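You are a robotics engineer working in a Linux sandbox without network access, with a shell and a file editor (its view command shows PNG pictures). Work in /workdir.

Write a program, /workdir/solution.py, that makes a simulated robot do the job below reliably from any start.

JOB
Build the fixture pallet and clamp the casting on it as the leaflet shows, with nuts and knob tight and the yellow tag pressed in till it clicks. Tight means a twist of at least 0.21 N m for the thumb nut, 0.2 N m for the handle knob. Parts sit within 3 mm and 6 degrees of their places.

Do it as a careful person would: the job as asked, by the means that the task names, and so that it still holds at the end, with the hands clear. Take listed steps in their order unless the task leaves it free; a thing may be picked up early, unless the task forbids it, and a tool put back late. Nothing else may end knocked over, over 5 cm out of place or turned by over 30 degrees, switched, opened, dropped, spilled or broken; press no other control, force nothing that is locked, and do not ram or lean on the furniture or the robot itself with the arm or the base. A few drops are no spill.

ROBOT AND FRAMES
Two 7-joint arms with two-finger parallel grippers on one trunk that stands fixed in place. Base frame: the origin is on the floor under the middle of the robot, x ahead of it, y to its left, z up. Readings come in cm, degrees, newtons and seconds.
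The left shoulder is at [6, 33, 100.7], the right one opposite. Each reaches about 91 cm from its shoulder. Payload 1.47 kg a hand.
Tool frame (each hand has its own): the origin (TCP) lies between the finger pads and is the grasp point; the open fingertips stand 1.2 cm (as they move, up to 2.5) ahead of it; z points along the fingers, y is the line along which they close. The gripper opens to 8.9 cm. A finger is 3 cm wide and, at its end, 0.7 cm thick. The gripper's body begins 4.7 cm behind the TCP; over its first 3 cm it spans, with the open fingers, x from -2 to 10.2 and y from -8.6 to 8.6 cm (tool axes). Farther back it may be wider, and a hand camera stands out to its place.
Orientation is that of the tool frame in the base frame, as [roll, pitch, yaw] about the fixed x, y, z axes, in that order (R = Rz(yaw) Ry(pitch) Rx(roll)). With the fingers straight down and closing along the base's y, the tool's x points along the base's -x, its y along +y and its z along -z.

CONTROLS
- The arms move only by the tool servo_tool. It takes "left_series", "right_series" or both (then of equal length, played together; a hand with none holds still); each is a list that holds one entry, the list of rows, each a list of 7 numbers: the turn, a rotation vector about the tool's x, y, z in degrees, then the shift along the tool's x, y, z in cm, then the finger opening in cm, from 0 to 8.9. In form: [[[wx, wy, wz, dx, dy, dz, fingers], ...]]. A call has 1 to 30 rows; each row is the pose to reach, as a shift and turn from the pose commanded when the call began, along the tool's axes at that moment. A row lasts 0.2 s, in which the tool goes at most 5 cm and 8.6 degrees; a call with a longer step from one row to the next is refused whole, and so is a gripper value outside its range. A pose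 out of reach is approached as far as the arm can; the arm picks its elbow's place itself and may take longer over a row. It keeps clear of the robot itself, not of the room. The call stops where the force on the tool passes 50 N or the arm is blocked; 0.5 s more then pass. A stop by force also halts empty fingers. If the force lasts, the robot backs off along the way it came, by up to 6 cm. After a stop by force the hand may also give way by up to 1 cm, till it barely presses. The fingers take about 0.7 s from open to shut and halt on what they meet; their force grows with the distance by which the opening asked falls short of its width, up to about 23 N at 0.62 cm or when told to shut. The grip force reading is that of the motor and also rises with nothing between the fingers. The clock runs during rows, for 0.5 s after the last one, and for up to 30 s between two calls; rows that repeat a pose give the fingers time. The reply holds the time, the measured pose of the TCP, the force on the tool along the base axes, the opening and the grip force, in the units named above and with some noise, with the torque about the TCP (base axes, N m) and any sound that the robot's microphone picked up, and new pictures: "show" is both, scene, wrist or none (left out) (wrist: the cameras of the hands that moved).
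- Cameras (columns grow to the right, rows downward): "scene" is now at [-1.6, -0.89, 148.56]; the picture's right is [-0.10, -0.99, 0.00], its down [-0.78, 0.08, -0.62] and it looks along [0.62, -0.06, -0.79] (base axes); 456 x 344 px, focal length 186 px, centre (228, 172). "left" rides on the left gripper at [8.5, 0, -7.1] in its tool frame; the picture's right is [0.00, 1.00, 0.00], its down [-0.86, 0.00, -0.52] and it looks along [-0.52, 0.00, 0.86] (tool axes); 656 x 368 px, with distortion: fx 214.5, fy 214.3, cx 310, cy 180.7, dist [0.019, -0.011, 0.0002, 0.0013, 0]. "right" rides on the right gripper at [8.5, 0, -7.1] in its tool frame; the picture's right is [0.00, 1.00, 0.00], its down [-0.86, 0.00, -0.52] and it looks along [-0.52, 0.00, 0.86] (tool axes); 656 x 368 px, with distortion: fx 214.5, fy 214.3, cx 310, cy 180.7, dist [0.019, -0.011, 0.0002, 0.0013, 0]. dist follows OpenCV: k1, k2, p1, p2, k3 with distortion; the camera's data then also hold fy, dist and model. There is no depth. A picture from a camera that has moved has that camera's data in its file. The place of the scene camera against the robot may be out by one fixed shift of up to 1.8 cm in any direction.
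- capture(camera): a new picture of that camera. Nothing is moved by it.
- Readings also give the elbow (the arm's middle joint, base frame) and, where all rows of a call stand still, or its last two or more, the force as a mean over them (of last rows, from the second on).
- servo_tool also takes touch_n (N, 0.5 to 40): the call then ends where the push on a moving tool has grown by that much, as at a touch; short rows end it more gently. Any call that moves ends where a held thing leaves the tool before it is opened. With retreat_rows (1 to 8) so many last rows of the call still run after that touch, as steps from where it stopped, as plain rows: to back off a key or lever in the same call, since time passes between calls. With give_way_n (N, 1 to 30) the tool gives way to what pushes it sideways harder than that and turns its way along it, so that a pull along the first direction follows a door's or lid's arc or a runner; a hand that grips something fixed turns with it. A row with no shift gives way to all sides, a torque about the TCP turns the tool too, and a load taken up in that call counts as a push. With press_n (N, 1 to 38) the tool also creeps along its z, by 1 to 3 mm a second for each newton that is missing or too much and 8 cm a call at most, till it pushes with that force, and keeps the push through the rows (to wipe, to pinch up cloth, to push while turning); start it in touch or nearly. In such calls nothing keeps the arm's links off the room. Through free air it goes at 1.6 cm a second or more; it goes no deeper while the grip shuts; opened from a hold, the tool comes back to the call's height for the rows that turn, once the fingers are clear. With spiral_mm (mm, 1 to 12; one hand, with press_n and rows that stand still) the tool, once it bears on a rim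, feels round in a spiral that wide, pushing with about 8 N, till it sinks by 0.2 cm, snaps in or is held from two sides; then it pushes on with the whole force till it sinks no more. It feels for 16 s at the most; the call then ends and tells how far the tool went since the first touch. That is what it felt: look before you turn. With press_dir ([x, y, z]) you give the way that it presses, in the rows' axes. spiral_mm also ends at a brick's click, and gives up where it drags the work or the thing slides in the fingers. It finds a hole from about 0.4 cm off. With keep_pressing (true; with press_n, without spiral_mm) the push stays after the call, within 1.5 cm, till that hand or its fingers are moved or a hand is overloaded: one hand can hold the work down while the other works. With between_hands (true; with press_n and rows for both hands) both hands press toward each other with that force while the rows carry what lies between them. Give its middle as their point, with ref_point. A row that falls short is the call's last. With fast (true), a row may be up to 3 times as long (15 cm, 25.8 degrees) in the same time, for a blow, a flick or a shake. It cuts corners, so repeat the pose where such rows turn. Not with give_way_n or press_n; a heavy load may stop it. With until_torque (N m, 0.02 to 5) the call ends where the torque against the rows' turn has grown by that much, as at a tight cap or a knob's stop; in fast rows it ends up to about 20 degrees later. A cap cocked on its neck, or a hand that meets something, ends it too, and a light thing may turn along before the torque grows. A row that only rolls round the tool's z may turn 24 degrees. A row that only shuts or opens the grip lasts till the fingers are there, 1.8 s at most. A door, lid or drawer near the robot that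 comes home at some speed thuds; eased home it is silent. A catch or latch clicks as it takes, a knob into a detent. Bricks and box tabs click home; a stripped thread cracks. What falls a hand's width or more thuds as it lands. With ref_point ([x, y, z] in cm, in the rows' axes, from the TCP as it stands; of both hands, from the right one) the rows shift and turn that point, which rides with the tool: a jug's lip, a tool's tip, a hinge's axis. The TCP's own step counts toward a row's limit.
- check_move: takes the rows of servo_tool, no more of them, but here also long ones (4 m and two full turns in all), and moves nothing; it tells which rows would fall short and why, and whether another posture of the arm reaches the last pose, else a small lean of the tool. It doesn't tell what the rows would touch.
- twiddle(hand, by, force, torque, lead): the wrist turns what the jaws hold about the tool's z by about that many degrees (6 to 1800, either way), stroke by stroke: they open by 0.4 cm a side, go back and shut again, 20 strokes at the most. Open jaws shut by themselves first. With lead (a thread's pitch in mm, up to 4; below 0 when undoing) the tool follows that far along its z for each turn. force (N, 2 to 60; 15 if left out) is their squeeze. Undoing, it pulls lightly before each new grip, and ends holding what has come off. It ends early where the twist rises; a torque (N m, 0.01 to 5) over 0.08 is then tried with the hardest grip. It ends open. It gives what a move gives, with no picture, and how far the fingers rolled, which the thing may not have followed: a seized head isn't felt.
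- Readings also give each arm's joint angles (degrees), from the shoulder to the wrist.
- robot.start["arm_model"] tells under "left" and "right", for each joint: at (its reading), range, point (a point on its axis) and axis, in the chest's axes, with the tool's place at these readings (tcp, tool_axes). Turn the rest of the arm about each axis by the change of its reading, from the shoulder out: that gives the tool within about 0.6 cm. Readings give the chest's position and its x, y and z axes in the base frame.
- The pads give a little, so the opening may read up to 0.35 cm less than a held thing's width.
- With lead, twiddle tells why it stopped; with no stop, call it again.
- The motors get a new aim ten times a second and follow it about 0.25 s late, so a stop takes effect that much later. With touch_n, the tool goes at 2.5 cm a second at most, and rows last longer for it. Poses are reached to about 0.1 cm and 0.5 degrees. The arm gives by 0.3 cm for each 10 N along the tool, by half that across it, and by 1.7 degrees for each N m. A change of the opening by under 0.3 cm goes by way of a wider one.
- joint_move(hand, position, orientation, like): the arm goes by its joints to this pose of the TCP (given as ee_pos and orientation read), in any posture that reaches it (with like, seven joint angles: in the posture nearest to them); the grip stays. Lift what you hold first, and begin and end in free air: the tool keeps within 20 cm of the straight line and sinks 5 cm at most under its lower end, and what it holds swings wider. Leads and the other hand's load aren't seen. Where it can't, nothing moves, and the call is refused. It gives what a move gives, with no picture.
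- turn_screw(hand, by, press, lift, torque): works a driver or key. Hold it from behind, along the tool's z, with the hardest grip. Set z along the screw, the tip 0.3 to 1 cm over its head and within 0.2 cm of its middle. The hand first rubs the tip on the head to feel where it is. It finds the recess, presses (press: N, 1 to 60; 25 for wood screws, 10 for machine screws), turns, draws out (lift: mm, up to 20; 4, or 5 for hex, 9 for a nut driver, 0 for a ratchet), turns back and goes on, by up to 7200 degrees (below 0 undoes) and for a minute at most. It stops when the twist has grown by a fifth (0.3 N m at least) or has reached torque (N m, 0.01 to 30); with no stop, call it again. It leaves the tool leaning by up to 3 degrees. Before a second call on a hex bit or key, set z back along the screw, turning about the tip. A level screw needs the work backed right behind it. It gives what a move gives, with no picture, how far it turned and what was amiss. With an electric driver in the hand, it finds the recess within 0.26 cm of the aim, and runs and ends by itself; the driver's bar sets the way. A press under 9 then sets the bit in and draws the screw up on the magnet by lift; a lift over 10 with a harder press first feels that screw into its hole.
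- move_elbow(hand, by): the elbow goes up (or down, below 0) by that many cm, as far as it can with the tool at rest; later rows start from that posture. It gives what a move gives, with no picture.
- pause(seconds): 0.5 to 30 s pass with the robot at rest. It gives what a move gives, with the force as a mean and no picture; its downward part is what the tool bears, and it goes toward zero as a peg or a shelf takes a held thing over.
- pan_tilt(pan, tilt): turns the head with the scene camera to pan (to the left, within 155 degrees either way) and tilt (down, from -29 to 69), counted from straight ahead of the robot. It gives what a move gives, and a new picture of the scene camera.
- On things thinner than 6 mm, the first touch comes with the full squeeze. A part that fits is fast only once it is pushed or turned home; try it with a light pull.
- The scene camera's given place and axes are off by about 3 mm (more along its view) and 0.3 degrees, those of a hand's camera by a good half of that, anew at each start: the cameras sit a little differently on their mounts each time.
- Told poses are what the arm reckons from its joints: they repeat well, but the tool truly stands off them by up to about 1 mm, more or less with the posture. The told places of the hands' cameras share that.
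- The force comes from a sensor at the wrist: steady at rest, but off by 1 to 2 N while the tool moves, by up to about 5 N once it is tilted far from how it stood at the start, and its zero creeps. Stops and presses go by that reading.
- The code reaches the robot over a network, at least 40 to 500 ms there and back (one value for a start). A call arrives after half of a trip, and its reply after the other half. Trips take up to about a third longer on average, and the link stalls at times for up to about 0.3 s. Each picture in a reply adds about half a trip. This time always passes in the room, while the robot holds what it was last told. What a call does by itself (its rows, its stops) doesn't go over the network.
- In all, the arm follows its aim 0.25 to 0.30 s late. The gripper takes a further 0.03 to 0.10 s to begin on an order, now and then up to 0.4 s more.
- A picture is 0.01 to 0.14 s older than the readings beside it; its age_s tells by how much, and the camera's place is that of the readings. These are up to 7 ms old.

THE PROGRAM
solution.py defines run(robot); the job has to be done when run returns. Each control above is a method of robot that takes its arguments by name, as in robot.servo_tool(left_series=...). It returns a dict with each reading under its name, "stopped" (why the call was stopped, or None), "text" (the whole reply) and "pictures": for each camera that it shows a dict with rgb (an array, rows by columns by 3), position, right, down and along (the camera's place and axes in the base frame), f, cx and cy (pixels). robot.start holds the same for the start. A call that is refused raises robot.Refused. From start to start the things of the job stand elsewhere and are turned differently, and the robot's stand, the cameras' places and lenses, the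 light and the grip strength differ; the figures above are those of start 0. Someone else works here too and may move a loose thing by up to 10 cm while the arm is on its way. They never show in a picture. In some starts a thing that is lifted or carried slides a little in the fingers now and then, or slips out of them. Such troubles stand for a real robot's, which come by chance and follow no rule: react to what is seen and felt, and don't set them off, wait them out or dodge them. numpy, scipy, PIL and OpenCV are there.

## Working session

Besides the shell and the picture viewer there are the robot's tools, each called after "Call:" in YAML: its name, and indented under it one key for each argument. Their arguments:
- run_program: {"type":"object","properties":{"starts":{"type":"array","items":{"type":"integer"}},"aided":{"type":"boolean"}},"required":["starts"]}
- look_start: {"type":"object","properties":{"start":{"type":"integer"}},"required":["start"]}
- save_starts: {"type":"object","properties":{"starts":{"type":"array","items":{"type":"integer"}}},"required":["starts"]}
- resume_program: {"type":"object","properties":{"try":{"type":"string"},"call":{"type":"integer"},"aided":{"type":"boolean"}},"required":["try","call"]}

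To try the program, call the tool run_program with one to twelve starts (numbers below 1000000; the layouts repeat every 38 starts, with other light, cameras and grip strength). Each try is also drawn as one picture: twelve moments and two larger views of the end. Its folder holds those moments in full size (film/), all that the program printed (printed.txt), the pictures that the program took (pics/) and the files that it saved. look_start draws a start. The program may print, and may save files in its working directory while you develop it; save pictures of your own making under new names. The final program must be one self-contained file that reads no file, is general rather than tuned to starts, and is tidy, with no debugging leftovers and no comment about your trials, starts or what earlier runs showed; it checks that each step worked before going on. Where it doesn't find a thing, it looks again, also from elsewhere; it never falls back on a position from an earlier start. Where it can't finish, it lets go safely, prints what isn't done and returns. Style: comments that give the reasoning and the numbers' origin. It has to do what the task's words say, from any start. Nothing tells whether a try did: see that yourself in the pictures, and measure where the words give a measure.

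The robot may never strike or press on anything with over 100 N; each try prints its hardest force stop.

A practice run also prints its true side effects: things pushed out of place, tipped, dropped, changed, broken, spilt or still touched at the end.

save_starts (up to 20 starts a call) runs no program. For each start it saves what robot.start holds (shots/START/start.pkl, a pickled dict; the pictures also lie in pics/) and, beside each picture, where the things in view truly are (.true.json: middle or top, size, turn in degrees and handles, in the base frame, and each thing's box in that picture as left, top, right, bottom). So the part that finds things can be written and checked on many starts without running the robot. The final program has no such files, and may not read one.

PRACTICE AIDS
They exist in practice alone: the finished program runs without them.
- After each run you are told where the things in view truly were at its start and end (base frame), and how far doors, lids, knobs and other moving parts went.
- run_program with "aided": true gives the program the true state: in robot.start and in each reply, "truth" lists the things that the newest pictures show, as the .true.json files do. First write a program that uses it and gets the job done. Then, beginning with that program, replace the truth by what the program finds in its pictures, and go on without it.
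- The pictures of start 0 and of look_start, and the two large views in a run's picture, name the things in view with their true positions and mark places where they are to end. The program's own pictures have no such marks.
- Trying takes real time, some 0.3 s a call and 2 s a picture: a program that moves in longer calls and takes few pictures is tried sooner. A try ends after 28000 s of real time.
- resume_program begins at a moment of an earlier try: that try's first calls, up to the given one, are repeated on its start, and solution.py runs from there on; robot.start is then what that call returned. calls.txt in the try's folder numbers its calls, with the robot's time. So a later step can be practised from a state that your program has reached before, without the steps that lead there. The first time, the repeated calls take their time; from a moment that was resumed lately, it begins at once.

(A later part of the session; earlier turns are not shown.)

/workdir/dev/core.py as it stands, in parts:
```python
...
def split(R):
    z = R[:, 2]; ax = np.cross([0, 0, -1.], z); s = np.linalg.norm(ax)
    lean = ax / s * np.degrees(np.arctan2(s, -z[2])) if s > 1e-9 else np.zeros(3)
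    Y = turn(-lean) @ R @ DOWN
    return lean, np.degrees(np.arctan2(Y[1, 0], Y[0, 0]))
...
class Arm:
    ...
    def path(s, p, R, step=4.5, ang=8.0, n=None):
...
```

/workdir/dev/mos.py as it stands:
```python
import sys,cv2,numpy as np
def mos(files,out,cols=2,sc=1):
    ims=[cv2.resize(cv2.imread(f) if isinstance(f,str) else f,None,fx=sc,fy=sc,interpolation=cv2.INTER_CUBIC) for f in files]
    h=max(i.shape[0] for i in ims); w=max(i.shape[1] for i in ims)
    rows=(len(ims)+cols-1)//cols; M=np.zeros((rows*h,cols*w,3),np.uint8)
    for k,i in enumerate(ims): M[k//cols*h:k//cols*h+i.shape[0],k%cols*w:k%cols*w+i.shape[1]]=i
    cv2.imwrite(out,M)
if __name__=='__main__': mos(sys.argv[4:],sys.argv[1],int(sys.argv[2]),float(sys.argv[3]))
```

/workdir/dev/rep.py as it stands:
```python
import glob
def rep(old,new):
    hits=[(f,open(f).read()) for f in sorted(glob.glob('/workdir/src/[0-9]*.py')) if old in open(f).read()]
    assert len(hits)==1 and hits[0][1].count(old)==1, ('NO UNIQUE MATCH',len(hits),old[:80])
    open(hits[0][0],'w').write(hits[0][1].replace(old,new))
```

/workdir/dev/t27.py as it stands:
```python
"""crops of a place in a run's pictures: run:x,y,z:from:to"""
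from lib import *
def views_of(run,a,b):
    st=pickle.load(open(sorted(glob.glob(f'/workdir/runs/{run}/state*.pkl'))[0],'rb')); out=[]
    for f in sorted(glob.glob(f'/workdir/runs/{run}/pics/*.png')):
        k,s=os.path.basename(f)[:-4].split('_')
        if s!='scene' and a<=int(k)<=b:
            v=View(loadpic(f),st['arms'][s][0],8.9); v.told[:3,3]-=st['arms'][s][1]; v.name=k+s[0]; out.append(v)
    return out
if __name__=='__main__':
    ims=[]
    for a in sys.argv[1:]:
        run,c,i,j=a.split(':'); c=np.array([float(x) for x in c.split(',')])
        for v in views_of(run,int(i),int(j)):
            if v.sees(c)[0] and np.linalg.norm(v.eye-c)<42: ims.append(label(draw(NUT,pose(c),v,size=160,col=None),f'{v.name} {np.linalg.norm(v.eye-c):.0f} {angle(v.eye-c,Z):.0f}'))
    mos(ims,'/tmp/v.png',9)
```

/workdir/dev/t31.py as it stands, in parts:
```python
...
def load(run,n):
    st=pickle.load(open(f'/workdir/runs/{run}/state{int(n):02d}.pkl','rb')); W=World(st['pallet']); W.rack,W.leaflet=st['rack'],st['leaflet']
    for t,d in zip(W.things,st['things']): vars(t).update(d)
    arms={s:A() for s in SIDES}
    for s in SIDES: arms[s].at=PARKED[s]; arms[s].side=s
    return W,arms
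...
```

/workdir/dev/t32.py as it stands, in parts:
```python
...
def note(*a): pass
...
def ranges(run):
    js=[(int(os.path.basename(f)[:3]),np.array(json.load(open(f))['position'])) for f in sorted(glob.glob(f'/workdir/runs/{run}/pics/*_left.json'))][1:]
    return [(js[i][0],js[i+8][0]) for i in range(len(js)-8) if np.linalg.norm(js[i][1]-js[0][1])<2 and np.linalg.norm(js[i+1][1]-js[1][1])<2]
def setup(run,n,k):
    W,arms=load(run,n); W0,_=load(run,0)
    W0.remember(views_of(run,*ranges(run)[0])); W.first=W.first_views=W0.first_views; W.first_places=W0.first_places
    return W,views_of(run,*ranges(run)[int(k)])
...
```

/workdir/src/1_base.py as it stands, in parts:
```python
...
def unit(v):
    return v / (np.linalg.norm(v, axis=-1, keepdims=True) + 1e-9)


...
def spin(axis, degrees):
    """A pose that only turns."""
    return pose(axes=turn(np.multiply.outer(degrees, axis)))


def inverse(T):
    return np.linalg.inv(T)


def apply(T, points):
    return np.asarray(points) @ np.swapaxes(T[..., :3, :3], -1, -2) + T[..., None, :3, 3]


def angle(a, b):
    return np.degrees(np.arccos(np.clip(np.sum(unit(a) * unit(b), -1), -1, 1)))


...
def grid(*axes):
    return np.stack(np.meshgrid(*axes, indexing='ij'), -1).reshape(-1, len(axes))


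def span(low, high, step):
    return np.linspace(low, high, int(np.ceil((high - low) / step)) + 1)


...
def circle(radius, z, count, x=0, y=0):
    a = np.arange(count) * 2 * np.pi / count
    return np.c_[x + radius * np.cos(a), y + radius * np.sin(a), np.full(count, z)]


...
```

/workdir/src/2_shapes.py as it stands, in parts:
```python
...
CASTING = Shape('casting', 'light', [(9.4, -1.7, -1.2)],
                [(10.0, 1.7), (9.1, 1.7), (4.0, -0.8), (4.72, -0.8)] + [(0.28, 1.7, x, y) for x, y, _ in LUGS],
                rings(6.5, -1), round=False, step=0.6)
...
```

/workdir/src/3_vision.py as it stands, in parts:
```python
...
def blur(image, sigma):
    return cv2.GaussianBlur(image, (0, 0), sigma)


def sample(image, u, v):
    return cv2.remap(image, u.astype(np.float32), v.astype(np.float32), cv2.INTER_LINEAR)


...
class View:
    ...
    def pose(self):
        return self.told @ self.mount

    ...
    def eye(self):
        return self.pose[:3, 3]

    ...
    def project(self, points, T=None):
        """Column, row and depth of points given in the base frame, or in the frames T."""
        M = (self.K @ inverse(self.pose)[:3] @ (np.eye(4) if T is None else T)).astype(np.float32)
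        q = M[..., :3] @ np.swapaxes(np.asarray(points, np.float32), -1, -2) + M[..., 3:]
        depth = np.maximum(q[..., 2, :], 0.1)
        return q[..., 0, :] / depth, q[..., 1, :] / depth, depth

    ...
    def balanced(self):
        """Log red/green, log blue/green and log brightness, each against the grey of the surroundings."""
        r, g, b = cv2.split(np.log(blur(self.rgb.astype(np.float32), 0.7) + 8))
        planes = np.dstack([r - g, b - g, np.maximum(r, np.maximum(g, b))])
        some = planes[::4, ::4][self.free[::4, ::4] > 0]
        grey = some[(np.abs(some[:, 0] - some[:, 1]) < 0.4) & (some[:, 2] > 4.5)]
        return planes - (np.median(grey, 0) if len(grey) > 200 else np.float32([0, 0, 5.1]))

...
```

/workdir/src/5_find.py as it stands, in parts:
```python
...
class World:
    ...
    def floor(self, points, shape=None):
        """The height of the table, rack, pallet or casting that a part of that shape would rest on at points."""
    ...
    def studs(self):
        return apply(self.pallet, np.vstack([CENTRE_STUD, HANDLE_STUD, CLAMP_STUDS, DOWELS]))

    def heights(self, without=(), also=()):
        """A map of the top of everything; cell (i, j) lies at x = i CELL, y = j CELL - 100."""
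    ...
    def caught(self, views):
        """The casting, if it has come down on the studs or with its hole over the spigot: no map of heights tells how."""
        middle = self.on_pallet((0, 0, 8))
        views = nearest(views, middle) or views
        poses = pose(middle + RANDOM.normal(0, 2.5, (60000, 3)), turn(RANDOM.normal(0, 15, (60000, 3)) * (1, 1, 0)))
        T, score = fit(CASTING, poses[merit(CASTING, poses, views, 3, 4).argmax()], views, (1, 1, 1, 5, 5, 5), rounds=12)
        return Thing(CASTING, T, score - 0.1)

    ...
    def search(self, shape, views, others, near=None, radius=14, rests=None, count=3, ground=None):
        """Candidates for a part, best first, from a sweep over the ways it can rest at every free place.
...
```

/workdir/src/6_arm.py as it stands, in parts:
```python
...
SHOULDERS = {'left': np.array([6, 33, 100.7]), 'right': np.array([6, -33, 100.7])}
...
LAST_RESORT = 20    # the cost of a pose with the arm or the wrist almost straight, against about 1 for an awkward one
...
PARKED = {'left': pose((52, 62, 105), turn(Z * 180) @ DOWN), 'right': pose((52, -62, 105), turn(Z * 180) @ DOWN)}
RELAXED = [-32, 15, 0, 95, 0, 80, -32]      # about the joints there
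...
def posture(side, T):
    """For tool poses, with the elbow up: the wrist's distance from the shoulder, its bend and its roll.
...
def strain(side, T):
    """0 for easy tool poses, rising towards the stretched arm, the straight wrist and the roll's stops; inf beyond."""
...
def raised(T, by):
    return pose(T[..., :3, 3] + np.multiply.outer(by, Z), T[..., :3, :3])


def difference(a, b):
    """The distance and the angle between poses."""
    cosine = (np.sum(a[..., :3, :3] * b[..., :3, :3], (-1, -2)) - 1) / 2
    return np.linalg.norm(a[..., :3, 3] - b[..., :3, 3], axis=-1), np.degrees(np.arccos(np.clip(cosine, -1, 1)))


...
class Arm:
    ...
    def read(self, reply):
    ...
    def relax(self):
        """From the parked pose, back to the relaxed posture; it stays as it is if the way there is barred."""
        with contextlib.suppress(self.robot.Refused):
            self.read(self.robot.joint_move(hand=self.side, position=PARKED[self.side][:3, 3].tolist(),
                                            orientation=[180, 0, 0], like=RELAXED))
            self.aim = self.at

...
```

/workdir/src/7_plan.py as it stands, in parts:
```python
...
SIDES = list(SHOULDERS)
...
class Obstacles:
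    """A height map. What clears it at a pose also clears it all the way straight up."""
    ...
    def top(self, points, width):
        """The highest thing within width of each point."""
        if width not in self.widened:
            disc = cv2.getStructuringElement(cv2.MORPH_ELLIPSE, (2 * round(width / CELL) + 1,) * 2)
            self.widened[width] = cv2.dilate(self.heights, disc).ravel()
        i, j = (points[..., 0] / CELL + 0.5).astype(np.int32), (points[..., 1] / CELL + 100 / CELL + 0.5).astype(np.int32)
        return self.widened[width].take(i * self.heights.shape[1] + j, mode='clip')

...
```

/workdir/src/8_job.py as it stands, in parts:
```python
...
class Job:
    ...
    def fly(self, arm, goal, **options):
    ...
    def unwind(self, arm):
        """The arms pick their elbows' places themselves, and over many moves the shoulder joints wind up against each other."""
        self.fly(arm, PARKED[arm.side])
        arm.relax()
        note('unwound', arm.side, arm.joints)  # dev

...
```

```bash
cd /workdir/dev; cat > q.py <<'E'
from lib import *
from t31 import load
import re
st=pickle.load(open('/workdir/shots/0/start.pkl','rb')); M=st['arm_model']
def fk(side,j):
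    m=M[side]; js=m['joints'] if 'joints' in m else m
    T=np.eye(4); pts=[]
    for k,q in zip(js,j):
        pts.append(apply(T,[k['point']])[0]+(0,0,100.7)); T=T@pose(k['point'])@spin(unit(np.array(k['axis'],float)),q-k['at'])@pose(-np.array(k['point']))
    return np.array(pts), apply(T,[m['tcp']])[0]+(0,0,100.7)
if __name__=='__main__':
  for run,calls,k in (('018_start36',(459,460,461,462,464),17),('022_start62',(81,82,83,85),1)):
    W,_=load(run,k); O=Obstacles(W.heights()); print(run,W.studs()[:4].round(1).tolist())
    for l in open(f'/workdir/runs/{run}/calls.log'):
        if int(l.split()[0]) in calls:
            j=eval(re.search(r' j=(\[[^]]*\])',l).group(1)); p=eval(re.search(r' p=(\[[^]]*\])',l).group(1)); o=eval(re.search(r' o=(\[[^]]*\])',l).group(1))
            P,t=fk('left',j); T=pose(p,Rotation.from_euler('xyz',o,degrees=True).as_matrix())
            print(l.split()[0],'tcp',t-p,'j4',P[3],'j5',P[4],'j6',P[5],'j7',P[6],'model',np.array(posture('left',T)),'leant' in l)
            print('   dist j6 to studs',np.linalg.norm(W.studs()[:4]-P[5],axis=1))
E
python q.py; python -c "
import pickle; m=pickle.load(open('/workdir/shots/0/start.pkl','rb'))['arm_model']['left']; print(m)"
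```

```text
018_start36 [[53.0, 11.0, 85.6], [37.8, 10.9, 79.9], [62.5, 18.5, 88.7], [43.5, 3.4, 88.7]]
{'at': [6.42, 18.57, 30.81, 89.77, -9.75, 74.37, -141.43], 'range': [[-175.0, 175.0], [-116.0, 118.0], [-175.0, 175.0], [-3.0, 181.0], [-175.0, 175.0], [-95.0, 178.0], [-175.0, 175.0]], 'point': [[6.0, 33.0, 0.0], [6.0, 33.0, 0.0], [15.27, 31.96, 27.78], [19.22, 28.81, 26.34], [47.44, 8.0, 24.46], [47.44, 8.0, 24.46], [53.38, 3.26, 14.75]], 'axis': [[0.0, 0.0, -1.0], [0.1118, 0.9937, 0.0], [-0.3164, 0.0356, -0.948], [0.5785, 0.7992, -0.1631], [-0.7531, 0.6001, 0.2697], [0.6232, 0.7821, 0.0], [0.0003, -0.0002, 1.0]], 'slides': [False, False, False, False, False, False, False], 'tcp': [53.38, 3.27, -0.23], 'tool_axes': [[-1.0, -0.0003, 0.0003], [-0.0004, 1.0, 0.0002], [-0.0003, 0.0002, -1.0]]}Traceback (most recent call last):
  File "/workdir/dev/q.py", line 17, in <module>
    P,t=fk('left',j); T=pose(p,Rotation.from_euler('xyz',o,degrees=True).as_matrix())
        ~~^^^^^^^^^^
  File "/workdir/dev/q.py", line 9, in fk
    pts.append(apply(T,[k['point']])[0]+(0,0,100.7)); T=T@pose(k['point'])@spin(unit(np.array(k['axis'],float)),q-k['at'])@pose(-np.array(k['point']))
                        ~^^^^^^^^^
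TypeError: string indices must be integers, not 'str'
```

```bash
cd /workdir/dev; sed -i "s/js=m\['joints'\] if 'joints' in m else m/js=[dict(point=np.array(p),axis=a,at=t) for p,a,t in zip(m['point'],m['axis'],m['at'])]/" q.py; python q.py
```

```text
018_start36 [[53.0, 11.0, 85.6], [37.8, 10.9, 79.9], [62.5, 18.5, 88.7], [43.5, 3.4, 88.7]]
459 tcp [ 0.   -0.   -0.02] j4 [ 32.93  30.4  113.12] j5 [40.99  2.08 93.98] j6 [40.99  2.08 93.98] j7 [42.93 -9.98 92.31] model [  48.55   25.96 -113.39] False
   dist j6 to studs [17.13 16.91 27.59  5.98]
460 tcp [-0.03 -0.02  0.04] j4 [ 33.03  29.25 112.6 ] j5 [41.12  1.57 92.56] j6 [41.12  1.57 92.56] j7 [ 43.08 -10.52  91.17] model [  49.26   25.41 -117.83] True
   dist j6 to studs [16.67 16.07 27.56  4.88]
461 tcp [ 0.02 -0.01  0.  ] j4 [ 33.29  27.81 111.41] j5 [41.73  0.09 91.58] j6 [41.73  0.09 91.58] j7 [ 43.83 -12.02  90.66] model [  50.79   25.23 -121.19] True
   dist j6 to studs [16.76 16.39 27.92  4.72]
462 tcp [-0.01  0.04 -0.08] j4 [ 33.72  25.98 108.96] j5 [42.53 -2.01 89.67] j6 [42.53 -2.01 89.67] j7 [ 44.92 -14.07  88.81] model [  53.02   24.92 -120.39] True
   dist j6 to studs [17.17 16.88 28.67  5.58]
464 tcp [-0.01  0.01  0.02] j4 [ 32.36  28.95 113.92] j5 [42.01 -1.34 99.01] j6 [42.01 -1.34 99.01] j7 [ 44.36 -13.41  98.08] model [  51.01   25.5  -105.35] True
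   dist j6 to studs [21.25 23.08 30.34 11.42]
022_start62 [[53.0, 11.0, 85.6], [37.8, 11.0, 79.9], [62.5, 18.5, 88.7], [43.5, 3.4, 88.7]]
81 tcp [ 0.01 -0.03 -0.03] j4 [ 35.18  38.9  100.87] j5 [56.76 12.64 92.06] j6 [56.76 12.64 92.06] j7 [62.38  1.79 90.41] model [  55.21   27.05 -100.77] False
   dist j6 to studs [ 7.6  22.53  8.9  16.45]
82 tcp [ 0.06  0.04 -0.04] j4 [ 35.26  38.47 100.22] j5 [56.53 12.18 90.76] j6 [56.53 12.18 90.76] j7 [62.09  1.29 89.19] model [  55.41   26.69 -103.62] True
   dist j6 to studs [ 6.3  21.62  8.98 15.78]
83 tcp [ 0.05  0.01 -0.07] j4 [35.36 37.73 99.44] j5 [56.25 11.49 89.03] j6 [56.25 11.49 89.03] j7 [61.73  0.55 87.5 ] model [  55.75   25.93 -105.47] True
   dist j6 to studs [ 4.69 20.53  9.45 15.05]
85 tcp [-0.05 -0.02 -0.01] j4 [ 35.33  38.08 100.26] j5 [56.28 11.66 90.45] j6 [56.28 11.66 90.45] j7 [61.71  0.7  88.94] model [  55.49   25.92 -103.7 ] True
   dist j6 to studs [ 5.84 21.23  9.46 15.26]
```

```bash
cd /workdir/dev; cat > q2.py <<'E'
from q import *
def wrist(side,T):
    z = T[..., :3, 2]
    flange = T[..., :3, 3] - 24.7 * z - SHOULDERS[side]
    beside = unit((flange + 20 * z) * (1, 1, 0))
    for _ in range(6):
        wrist = flange - 7.6 * beside
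        distance = np.linalg.norm(wrist, axis=-1, keepdims=True)
        corner = np.arccos(np.clip((35.1 ** 2 + distance ** 2 - 29.8 ** 2) / (2 * 35.1 * distance), -1, 1))
        slope = np.arcsin(wrist[..., 2:] / distance) - corner - np.radians(12.7)
        forearm = unit(wrist * (1, 1, 0)) * np.cos(slope) + Z * np.sin(slope)
        beside = unit(forearm - np.sum(forearm * z, -1, keepdims=True) * z)
    forwards = unit(flange - np.sum(flange * z, -1, keepdims=True) * z)
    bent = np.sum(beside * forwards, -1) > 0
    beside = np.where(bent[..., None], beside, forwards)
    return flange-7.6*beside+SHOULDERS[side]
R=[]
for f in sorted(glob.glob('/workdir/runs/02[12]*/calls.log')+glob.glob('/workdir/runs/01[89]*/calls.log')):
    last=None
    for l in open(f):
        sides=[s for s in ('left','right') if s+'_series' in l or f"'hand': '{s}'" in l]
        for s,(p,o,j) in zip(sides,re.findall(r'p=(\[[^]]*\]) o=(\[[^]]*\]).*?j=(\[[^]]*\])',l)):
            p,o,j=eval(p),eval(o),eval(j)
            if p[2]>92 or last is not None and np.linalg.norm(np.subtract(p,last))<2: continue
            last=p; T=pose(p,Rotation.from_euler('xyz',o,degrees=True).as_matrix()); P,t=fk(s,j); w=wrist(s,T)
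            R.append((angle(T[:3,2],-Z),posture(s,T)[1],P[5][2]-w[2],np.linalg.norm((P[5]-w)[:2]),P[5][2],P[3][2],j[1],j[0],j[5]))
R=np.array(R); print(len(R))
for a,b in ((0,10),(10,25),(25,38),(38,52),(52,70)):
    m=(R[:,0]>=a)&(R[:,0]<b); print(a,b,m.sum(),'dz',np.percentile(R[m,2],[0,2,50,98]),'dxy',np.percentile(R[m,3],[50,90,100]),'wrist z',np.percentile(R[m,4],[0,5,50]),'elbow z',np.percentile(R[m,5],[0,2,10,50]))
print(R[np.argsort(R[:,4])[:14]])
E
python q2.py
```

```text
2215
0 10 800 dz [-0.56 -0.09 -0.02  0.05] dxy [0.93 2.72 6.05] wrist z [101.1  102.04 110.76] elbow z [107.52 112.9  117.04 124.02]
10 25 751 dz [-2.04 -0.98  0.    0.76] dxy [1.19 3.8  7.49] wrist z [ 98.68 101.22 108.74] elbow z [101.66 107.88 112.84 119.05]
25 38 396 dz [-4.13 -3.36 -0.06  1.03] dxy [1.01 3.91 7.15] wrist z [ 94.62  97.77 105.34] elbow z [100.9  105.83 110.22 116.88]
38 52 196 dz [-8.63 -7.8   0.02  0.75] dxy [ 0.74  6.22 12.28] wrist z [ 88.26  91.3  102.41] elbow z [ 99.44 101.34 107.45 115.33]
52 70 72 dz [-7.71 -7.18 -0.99  0.36] dxy [1.   4.27 4.92] wrist z [89.11 90.88 98.78] elbow z [ 95.51  95.62 107.16 115.37]
[[ 45.5   20.26   0.26   1.99  88.26 112.03  57.5   -1.1  -11.4 ]
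 [ 44.6   23.13  -0.05   0.17  88.33 112.11  57.3   -0.9  -10.  ]
 [ 45.21  25.93  -6.74   8.97  89.03  99.44 -89.2  161.2   26.8 ]
 [ 60.5   42.76  -7.71   4.57  89.11 105.26  76.4  -28.6    0.1 ]
 [ 45.4   21.4    1.37   4.92  89.41 111.62  58.4   -0.9  -10.3 ]
 [ 48.72  24.92  -8.09   8.7   89.67 108.96  67.2    6.1    2.1 ]
 [ 45.1   33.77  -7.77   7.84  90.01 111.12 -63.6  -68.5    5.3 ]
 [ 44.9    7.82  -0.03   1.73  90.03 104.56  72.5    7.3    8.1 ]
 [ 45.     8.07   0.05   0.32  90.05 104.46  72.6    3.1    8.  ]
 [ 45.     8.17   0.33   3.21  90.2  103.35  75.2   12.2   11.4 ]
 [ 59.9   54.17  -5.76   4.92  90.44 107.54  72.3  -89.6    7.3 ]
 [ 45.2    8.34   0.54   4.4   90.46 101.82  79.2   18.    17.  ]
 [ 60.    54.16  -5.64   4.83  90.52 107.6   72.2  -89.4    7.2 ]
 [ 59.9   54.05  -5.59   4.83  90.58 107.7   72.   -89.3    7.1 ]]
```

```bash
cd /workdir/dev; cat > /tmp/e.py <<'E'
from rep import rep
rep('''def strain(side, T):
    """0 for easy tool poses, rising towards the stretched arm, the straight wrist and the roll's stops; inf beyond."""
''','''def strain(side, T, obstacles=None):
    """0 for easy tool poses, rising towards the stretched arm, the straight wrist and the roll's stops; inf beyond.

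    Where the tool leans outwards, the wrist's joint may hang under its axis. It is 6.5 thick and must clear the obstacles.
    """
''')
rep('''    return np.where(possible, cost, np.inf)
''','''    if obstacles:
        z = T[..., :3, 2]
        wrist = T[..., :3, 3] - 24.7 * z - 7.6 * unit(Z - z[..., 2:] * z)
        cost += LAST_RESORT * ((z[..., 2] > -0.9) & (bend < 60) & (wrist[..., 2] - 6.5 < obstacles.top(wrist, 6.4)))
    return np.where(possible, cost, np.inf)
''')
rep("np.maximum(strain(side, tools), strain(side, raised(tools, lift)))","np.maximum(strain(side, tools, obstacles), strain(side, raised(tools, lift)))")
rep("np.array([strain(side, T) for side in SIDES]) for T in tools]","np.array([strain(side, T, obstacles) for side in SIDES]) for T in tools]")
rep("            cost = strain(side, tools) + far / 25","            cost = strain(side, tools, obstacles) + far / 25")
rep('''            free = strain(arm.side, arc) + self.obstacles().cost(arc, arm.width) < LAST_RESORT
''','''            free = strain(arm.side, arc, obstacles) + obstacles.cost(arc, arm.width) < LAST_RESORT
''')
rep('''till a pull shows that the thread has caught."""
''','''till a pull shows that the thread has caught."""
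        obstacles = self.obstacles()
''')
rep('''        tools = goals @ inverse(arm.hold)
        cost = strain(arm.side, tools) + strain(arm.side, raised(tools, 12)) + np.dot((1 / 30, 1 / 180), difference(tools, arm.at)) \\
            + np.minimum(self.obstacles().cost(tools, arm.width), LAST_RESORT)
''','''        tools, obstacles = goals @ inverse(arm.hold), self.obstacles()
        cost = strain(arm.side, tools, obstacles) + strain(arm.side, raised(tools, 12)) \\
            + np.dot((1 / 30, 1 / 180), difference(tools, arm.at)) + np.minimum(obstacles.cost(tools, arm.width), LAST_RESORT)
''')
rep('''            if other is not arm and difference(other.at, PARKED[other.side])[0] > 3:
                self.fly(other, PARKED[other.side])
        self.fly(arm, goal, **options)
        if difference(arm.at, goal)[0] > 1:     # a joint has got to its end
            self.unwind(arm)
''','''            if other is not arm and difference(other.at, PARKED[other.side])[0] > 3:
                self.park(other)
        if not arm.held and max(abs(arm.joints[[0, 2]])) > 95 and difference(arm.at, goal)[0] > 10:
            self.park(arm)
        self.fly(arm, goal, **options)
        if difference(arm.at, goal)[0] > 1:     # a joint has got to its end
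            self.park(arm)
''')
rep('''    def unwind(self, arm):
        """The arms pick their elbows' places themselves, and over many moves the shoulder joints wind up against each other."""
        self.fly(arm, PARKED[arm.side])
        arm.relax()
        note('unwound', arm.side, arm.joints)  # dev
''','''    def park(self, arm):
        self.fly(arm, PARKED[arm.side])
        arm.relax()
''')
rep('''        """From the parked pose, back to the relaxed posture; it stays as it is if the way there is barred."""
        with contextlib.suppress(self.robot.Refused):
            self.read(self.robot.joint_move(hand=self.side, position=PARKED[self.side][:3, 3].tolist(),
                                            orientation=[180, 0, 0], like=RELAXED))
            self.aim = self.at
''','''        """From the parked pose, back to the relaxed posture; it stays as it is if no way there is found.

        The arm picks its elbow's place itself, and over many moves the shoulder's joints wind up against each other.
        """
        for _ in range(3):
            if max(abs(self.joints - RELAXED)) > 50:
                with contextlib.suppress(self.robot.Refused):
                    self.read(self.robot.joint_move(hand=self.side, position=PARKED[self.side][:3, 3].tolist(),
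                                                    orientation=[180, 0, 0], like=RELAXED))
                    self.aim = self.at
                    note('unwound', self.side, self.joints)  # dev
''')
rep('''        for arm in self.arms.values():
            if max(abs(arm.joints[[0, 2, 4]])) > 100:
                self.unwind(arm)
''','')
rep('''        for arm in self.arms.values():
            self.fly(arm, PARKED[arm.side])
        # Each time''','''        for arm in self.arms.values():
            self.park(arm)
        # Each time''')
E
PYTHONPATH=. python /tmp/e.py; grep -n "def unit" -A3 ../src/1_base.py
python - <<'E'
s=open('t32.py').read()
a=s.index("    js=[(int"); b=s.index("def setup")
s=s[:a]+"""    L,R=({int(os.path.basename(f)[:3]) for f in glob.glob(f'/workdir/runs/{run}/pics/*_{x}.json')} for x in ('left','right'))
    both=sorted(L&R)[1:]
    return [(both[i],both[i+8]) for i in range(0,len(both)-8,9)]
"""+s[b:]
open('t32.py','w').write(s)
E
rm -f /tmp/v.png; python t32.py 022_start57 022_start62 022_start62:1:POST:1 022_start62:1:POST:1:66,-46.7,3 022_start57:3:POST:2 022_start57:3:POST:2:68,14.7,3
```

```text
23:def unit(v):
24-    return v / (np.linalg.norm(v, axis=-1, keepdims=True) + 1e-9)
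25-
26-
022_start57 [(5, 17), (46, 58), (181, 190), (198, 207)]
022_start62 [(5, 17), (47, 58), (200, 208)]
022_start62:1:POST:1 18 6s
   [ 44.33 -41.27  77.3 ] [0. 0. 1.] m 0.72 old 0.69 warm 0.34
   [37.98  0.5  75.05] [ 0.08  1.   -0.  ] m 0.68 old 0.62 warm 0.73
   [ 68.92 -17.85  77.3 ] [0. 0. 1.] m 0.61 old 0.54 warm -0.19
   [ 59.81 -28.59  78.9 ] [0. 0. 1.] m 0.20 old 0.07 warm -0.33
   [64.07 18.77 80.5 ] [0. 0. 1.] m 0.12 old 0.10 warm 0.13
   [62.73 50.68 75.55] [-0.96  0.28  0.  ] m 0.10 old 0.11 warm 0.44
022_start62:1:POST:1:66,-46.7,3 18 2s
   [ 66.33 -46.91  75.05] [ 0.48  0.88 -0.  ] m 0.29 old -0.27 warm 0.24
   [ 42.73 -28.17  77.8 ] [0. 0. 1.] m 0.04 old 0.07 warm 0.09
   [ 68.41 -48.72  77.3 ] [0. 0. 1.] m 0.04 old -0.03 warm 0.05
   [ 66.99 -44.77  77.3 ] [0. 0. 1.] m 0.03 old -0.05 warm 0.19
   [ 68.69 -46.41  77.3 ] [0. 0. 1.] m 0.02 old -0.05 warm -0.12
022_start57:3:POST:2 18 6s
   [ 66.64 -28.71  77.3 ] [0. 0. 1.] m 0.19 old 0.01 warm -0.02
   [ 73.2  -16.79  78.9 ] [0. 0. 1.] m 0.18 old 0.05 warm -0.33
   [68.42 59.32 75.55] [0.93 0.38 0.  ] m 0.08 old 0.07 warm 0.34
   [ 67.54 -30.24  77.3 ] [ 0. -0. -1.] m 0.08 old 0.10 warm -0.20
   [73.92 59.08 75.55] [ 0.73 -0.68  0.  ] m 0.07 old 0.12 warm 0.43
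   [74.14 23.5  80.5 ] [0. 0. 1.] m 0.07 old 0.13 warm 0.12
022_start57:3:POST:2:68,14.7,3 18 2s
   [68.21 14.73 78.25] [0.42 0.91 0.  ] m 0.32 old -0.52 warm -0.01
   [68.52 13.22 80.5 ] [0. 0. 1.] m 0.03 old -0.25 warm 0.06
   [ 55.98 -23.88  77.8 ] [0. 0. 1.] m 0.00 old 0.18 warm -0.18
```

View /tmp/v.png

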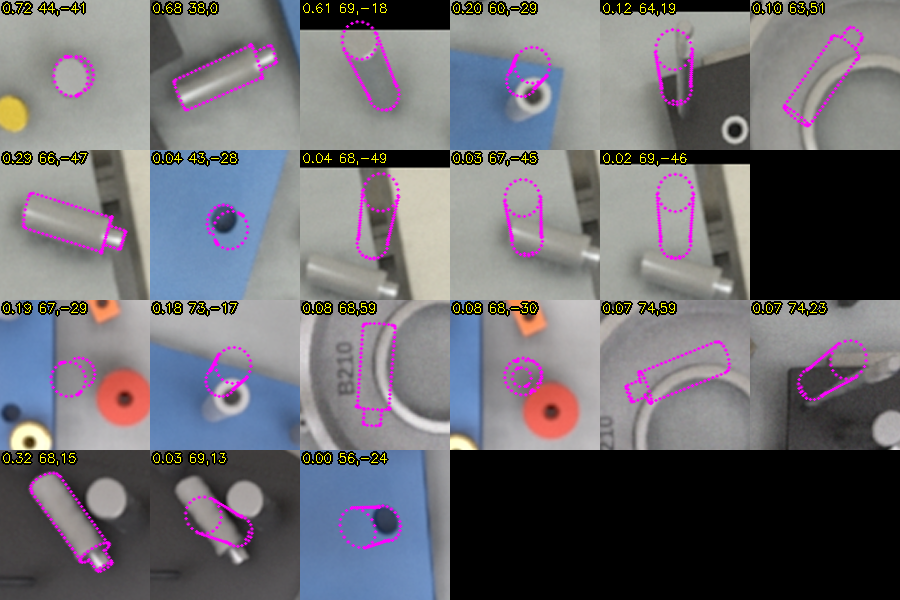

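```bash
cd /workdir/dev; cat > q.py <<'E'
from t32 import *
STEP=.3
def ortho(W,views):
    xs,ys=span(-25,32,STEP),span(-60,60,STEP)
    P=apply(W.pallet,grid(xs,ys,[0])); P[:,2]=W.floor(P,CASTING)+.4; out=[]
    for v in views:
        u,w,d=(a.reshape(len(xs),-1) for a in v.project(P))
        free=(sample(v.free,u,w)>0)&(d>3)&(np.linalg.norm(P-v.eye,axis=1).reshape(len(xs),-1)<45)
        m=free.astype(np.float32)[...,None]; F=sample(v.balanced(),u,w)*m
        F=F-blur(F,3/STEP)/(blur(m,3/STEP)[...,None]+1e-3)
        out.append((F*np.float32([3,3,1]),free))
    return P.reshape(len(xs),-1,3),out
def change(W,views):
    P,new=ortho(W,views); _,old=ortho(W,W.first_views); D=[]
    for F,f in new:
        best=np.full(f.shape,np.inf,np.float32)
        for G,g in old:
            m=f&g
            if m.any():
                d=blur(np.minimum(abs(F-G).sum(2),.4)*m,.6/STEP)/(blur(m.astype(np.float32),.6/STEP)+1e-3)
                best=np.minimum(best,np.where(m,d,np.inf))
        D.append(np.where(np.isfinite(best),best,np.nan))
    import warnings; warnings.simplefilter('ignore')
    return P,np.nanmean(D,0),np.nanmin(D,0)
ims=[]
for run,n,k,c in (('022_start62',1,1,(66.1,-46.7)),('022_start57',3,2,(68.1,14.7)),('019_start9',2,2,None)):
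    W,views=setup(run,n,k); t=time.time(); P,a,b=change(W,views); print(time.time()-t,np.nanpercentile(a,[50,80,90,95,99]),np.nanpercentile(b,[50,80,90,95,99]))
    row=[]
    for m in (a,b):
        im=cv2.applyColorMap(np.uint8(np.clip(np.nan_to_num(m)/.25,0,1)*255),cv2.COLORMAP_TURBO)
        if c:
            i,j=np.unravel_index(np.linalg.norm(P[...,:2]-c,axis=2).argmin(),m.shape); print(m[i,j]); cv2.circle(im,(int(j),int(i)),18,(255,255,255))
        row.append(cv2.resize(im[::-1,::-1],None,fx=1.6,fy=1.6))
    ims.append(np.hstack(row))
cv2.imwrite('/tmp/v.png',np.vstack(ims))
E
rm -f /tmp/v.png; python q.py; grep -E "FOUND <rest post \?|DROP rest" ../runs/019_start9/notes.txt | cut -c1-260; python t32.py 019_start9
```

```text
1.8657808303833008 [0.07 0.14 0.18 0.22 0.3 ] [0.05 0.09 0.12 0.16 0.25]
0.26045218
0.21995987
1.322173833847046 [0.06 0.12 0.16 0.19 0.29] [0.05 0.07 0.1  0.13 0.25]
0.37382835
0.36379936
1.5994796752929688 [0.06 0.1  0.13 0.18 0.3 ] [0.04 0.07 0.09 0.13 0.25]
[33 117s cpu20] DROP rest post [ 58.56 -34.44  91.94] 0.0
[61 189s cpu26] DROP rest post [71.66 -8.49 93.09] 0.0
[92 287s cpu43] DROP rest post [68.31 -8.71 89.68] 0.0
019_start9 [(5, 17), (133, 143), (161, 170), (187, 196), (246, 255), (272, 281), (337, 345), (508, 517), (533, 541), (558, 566), (582, 590), (604, 612), (628, 636), (745, 753), (758, 767)]
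```

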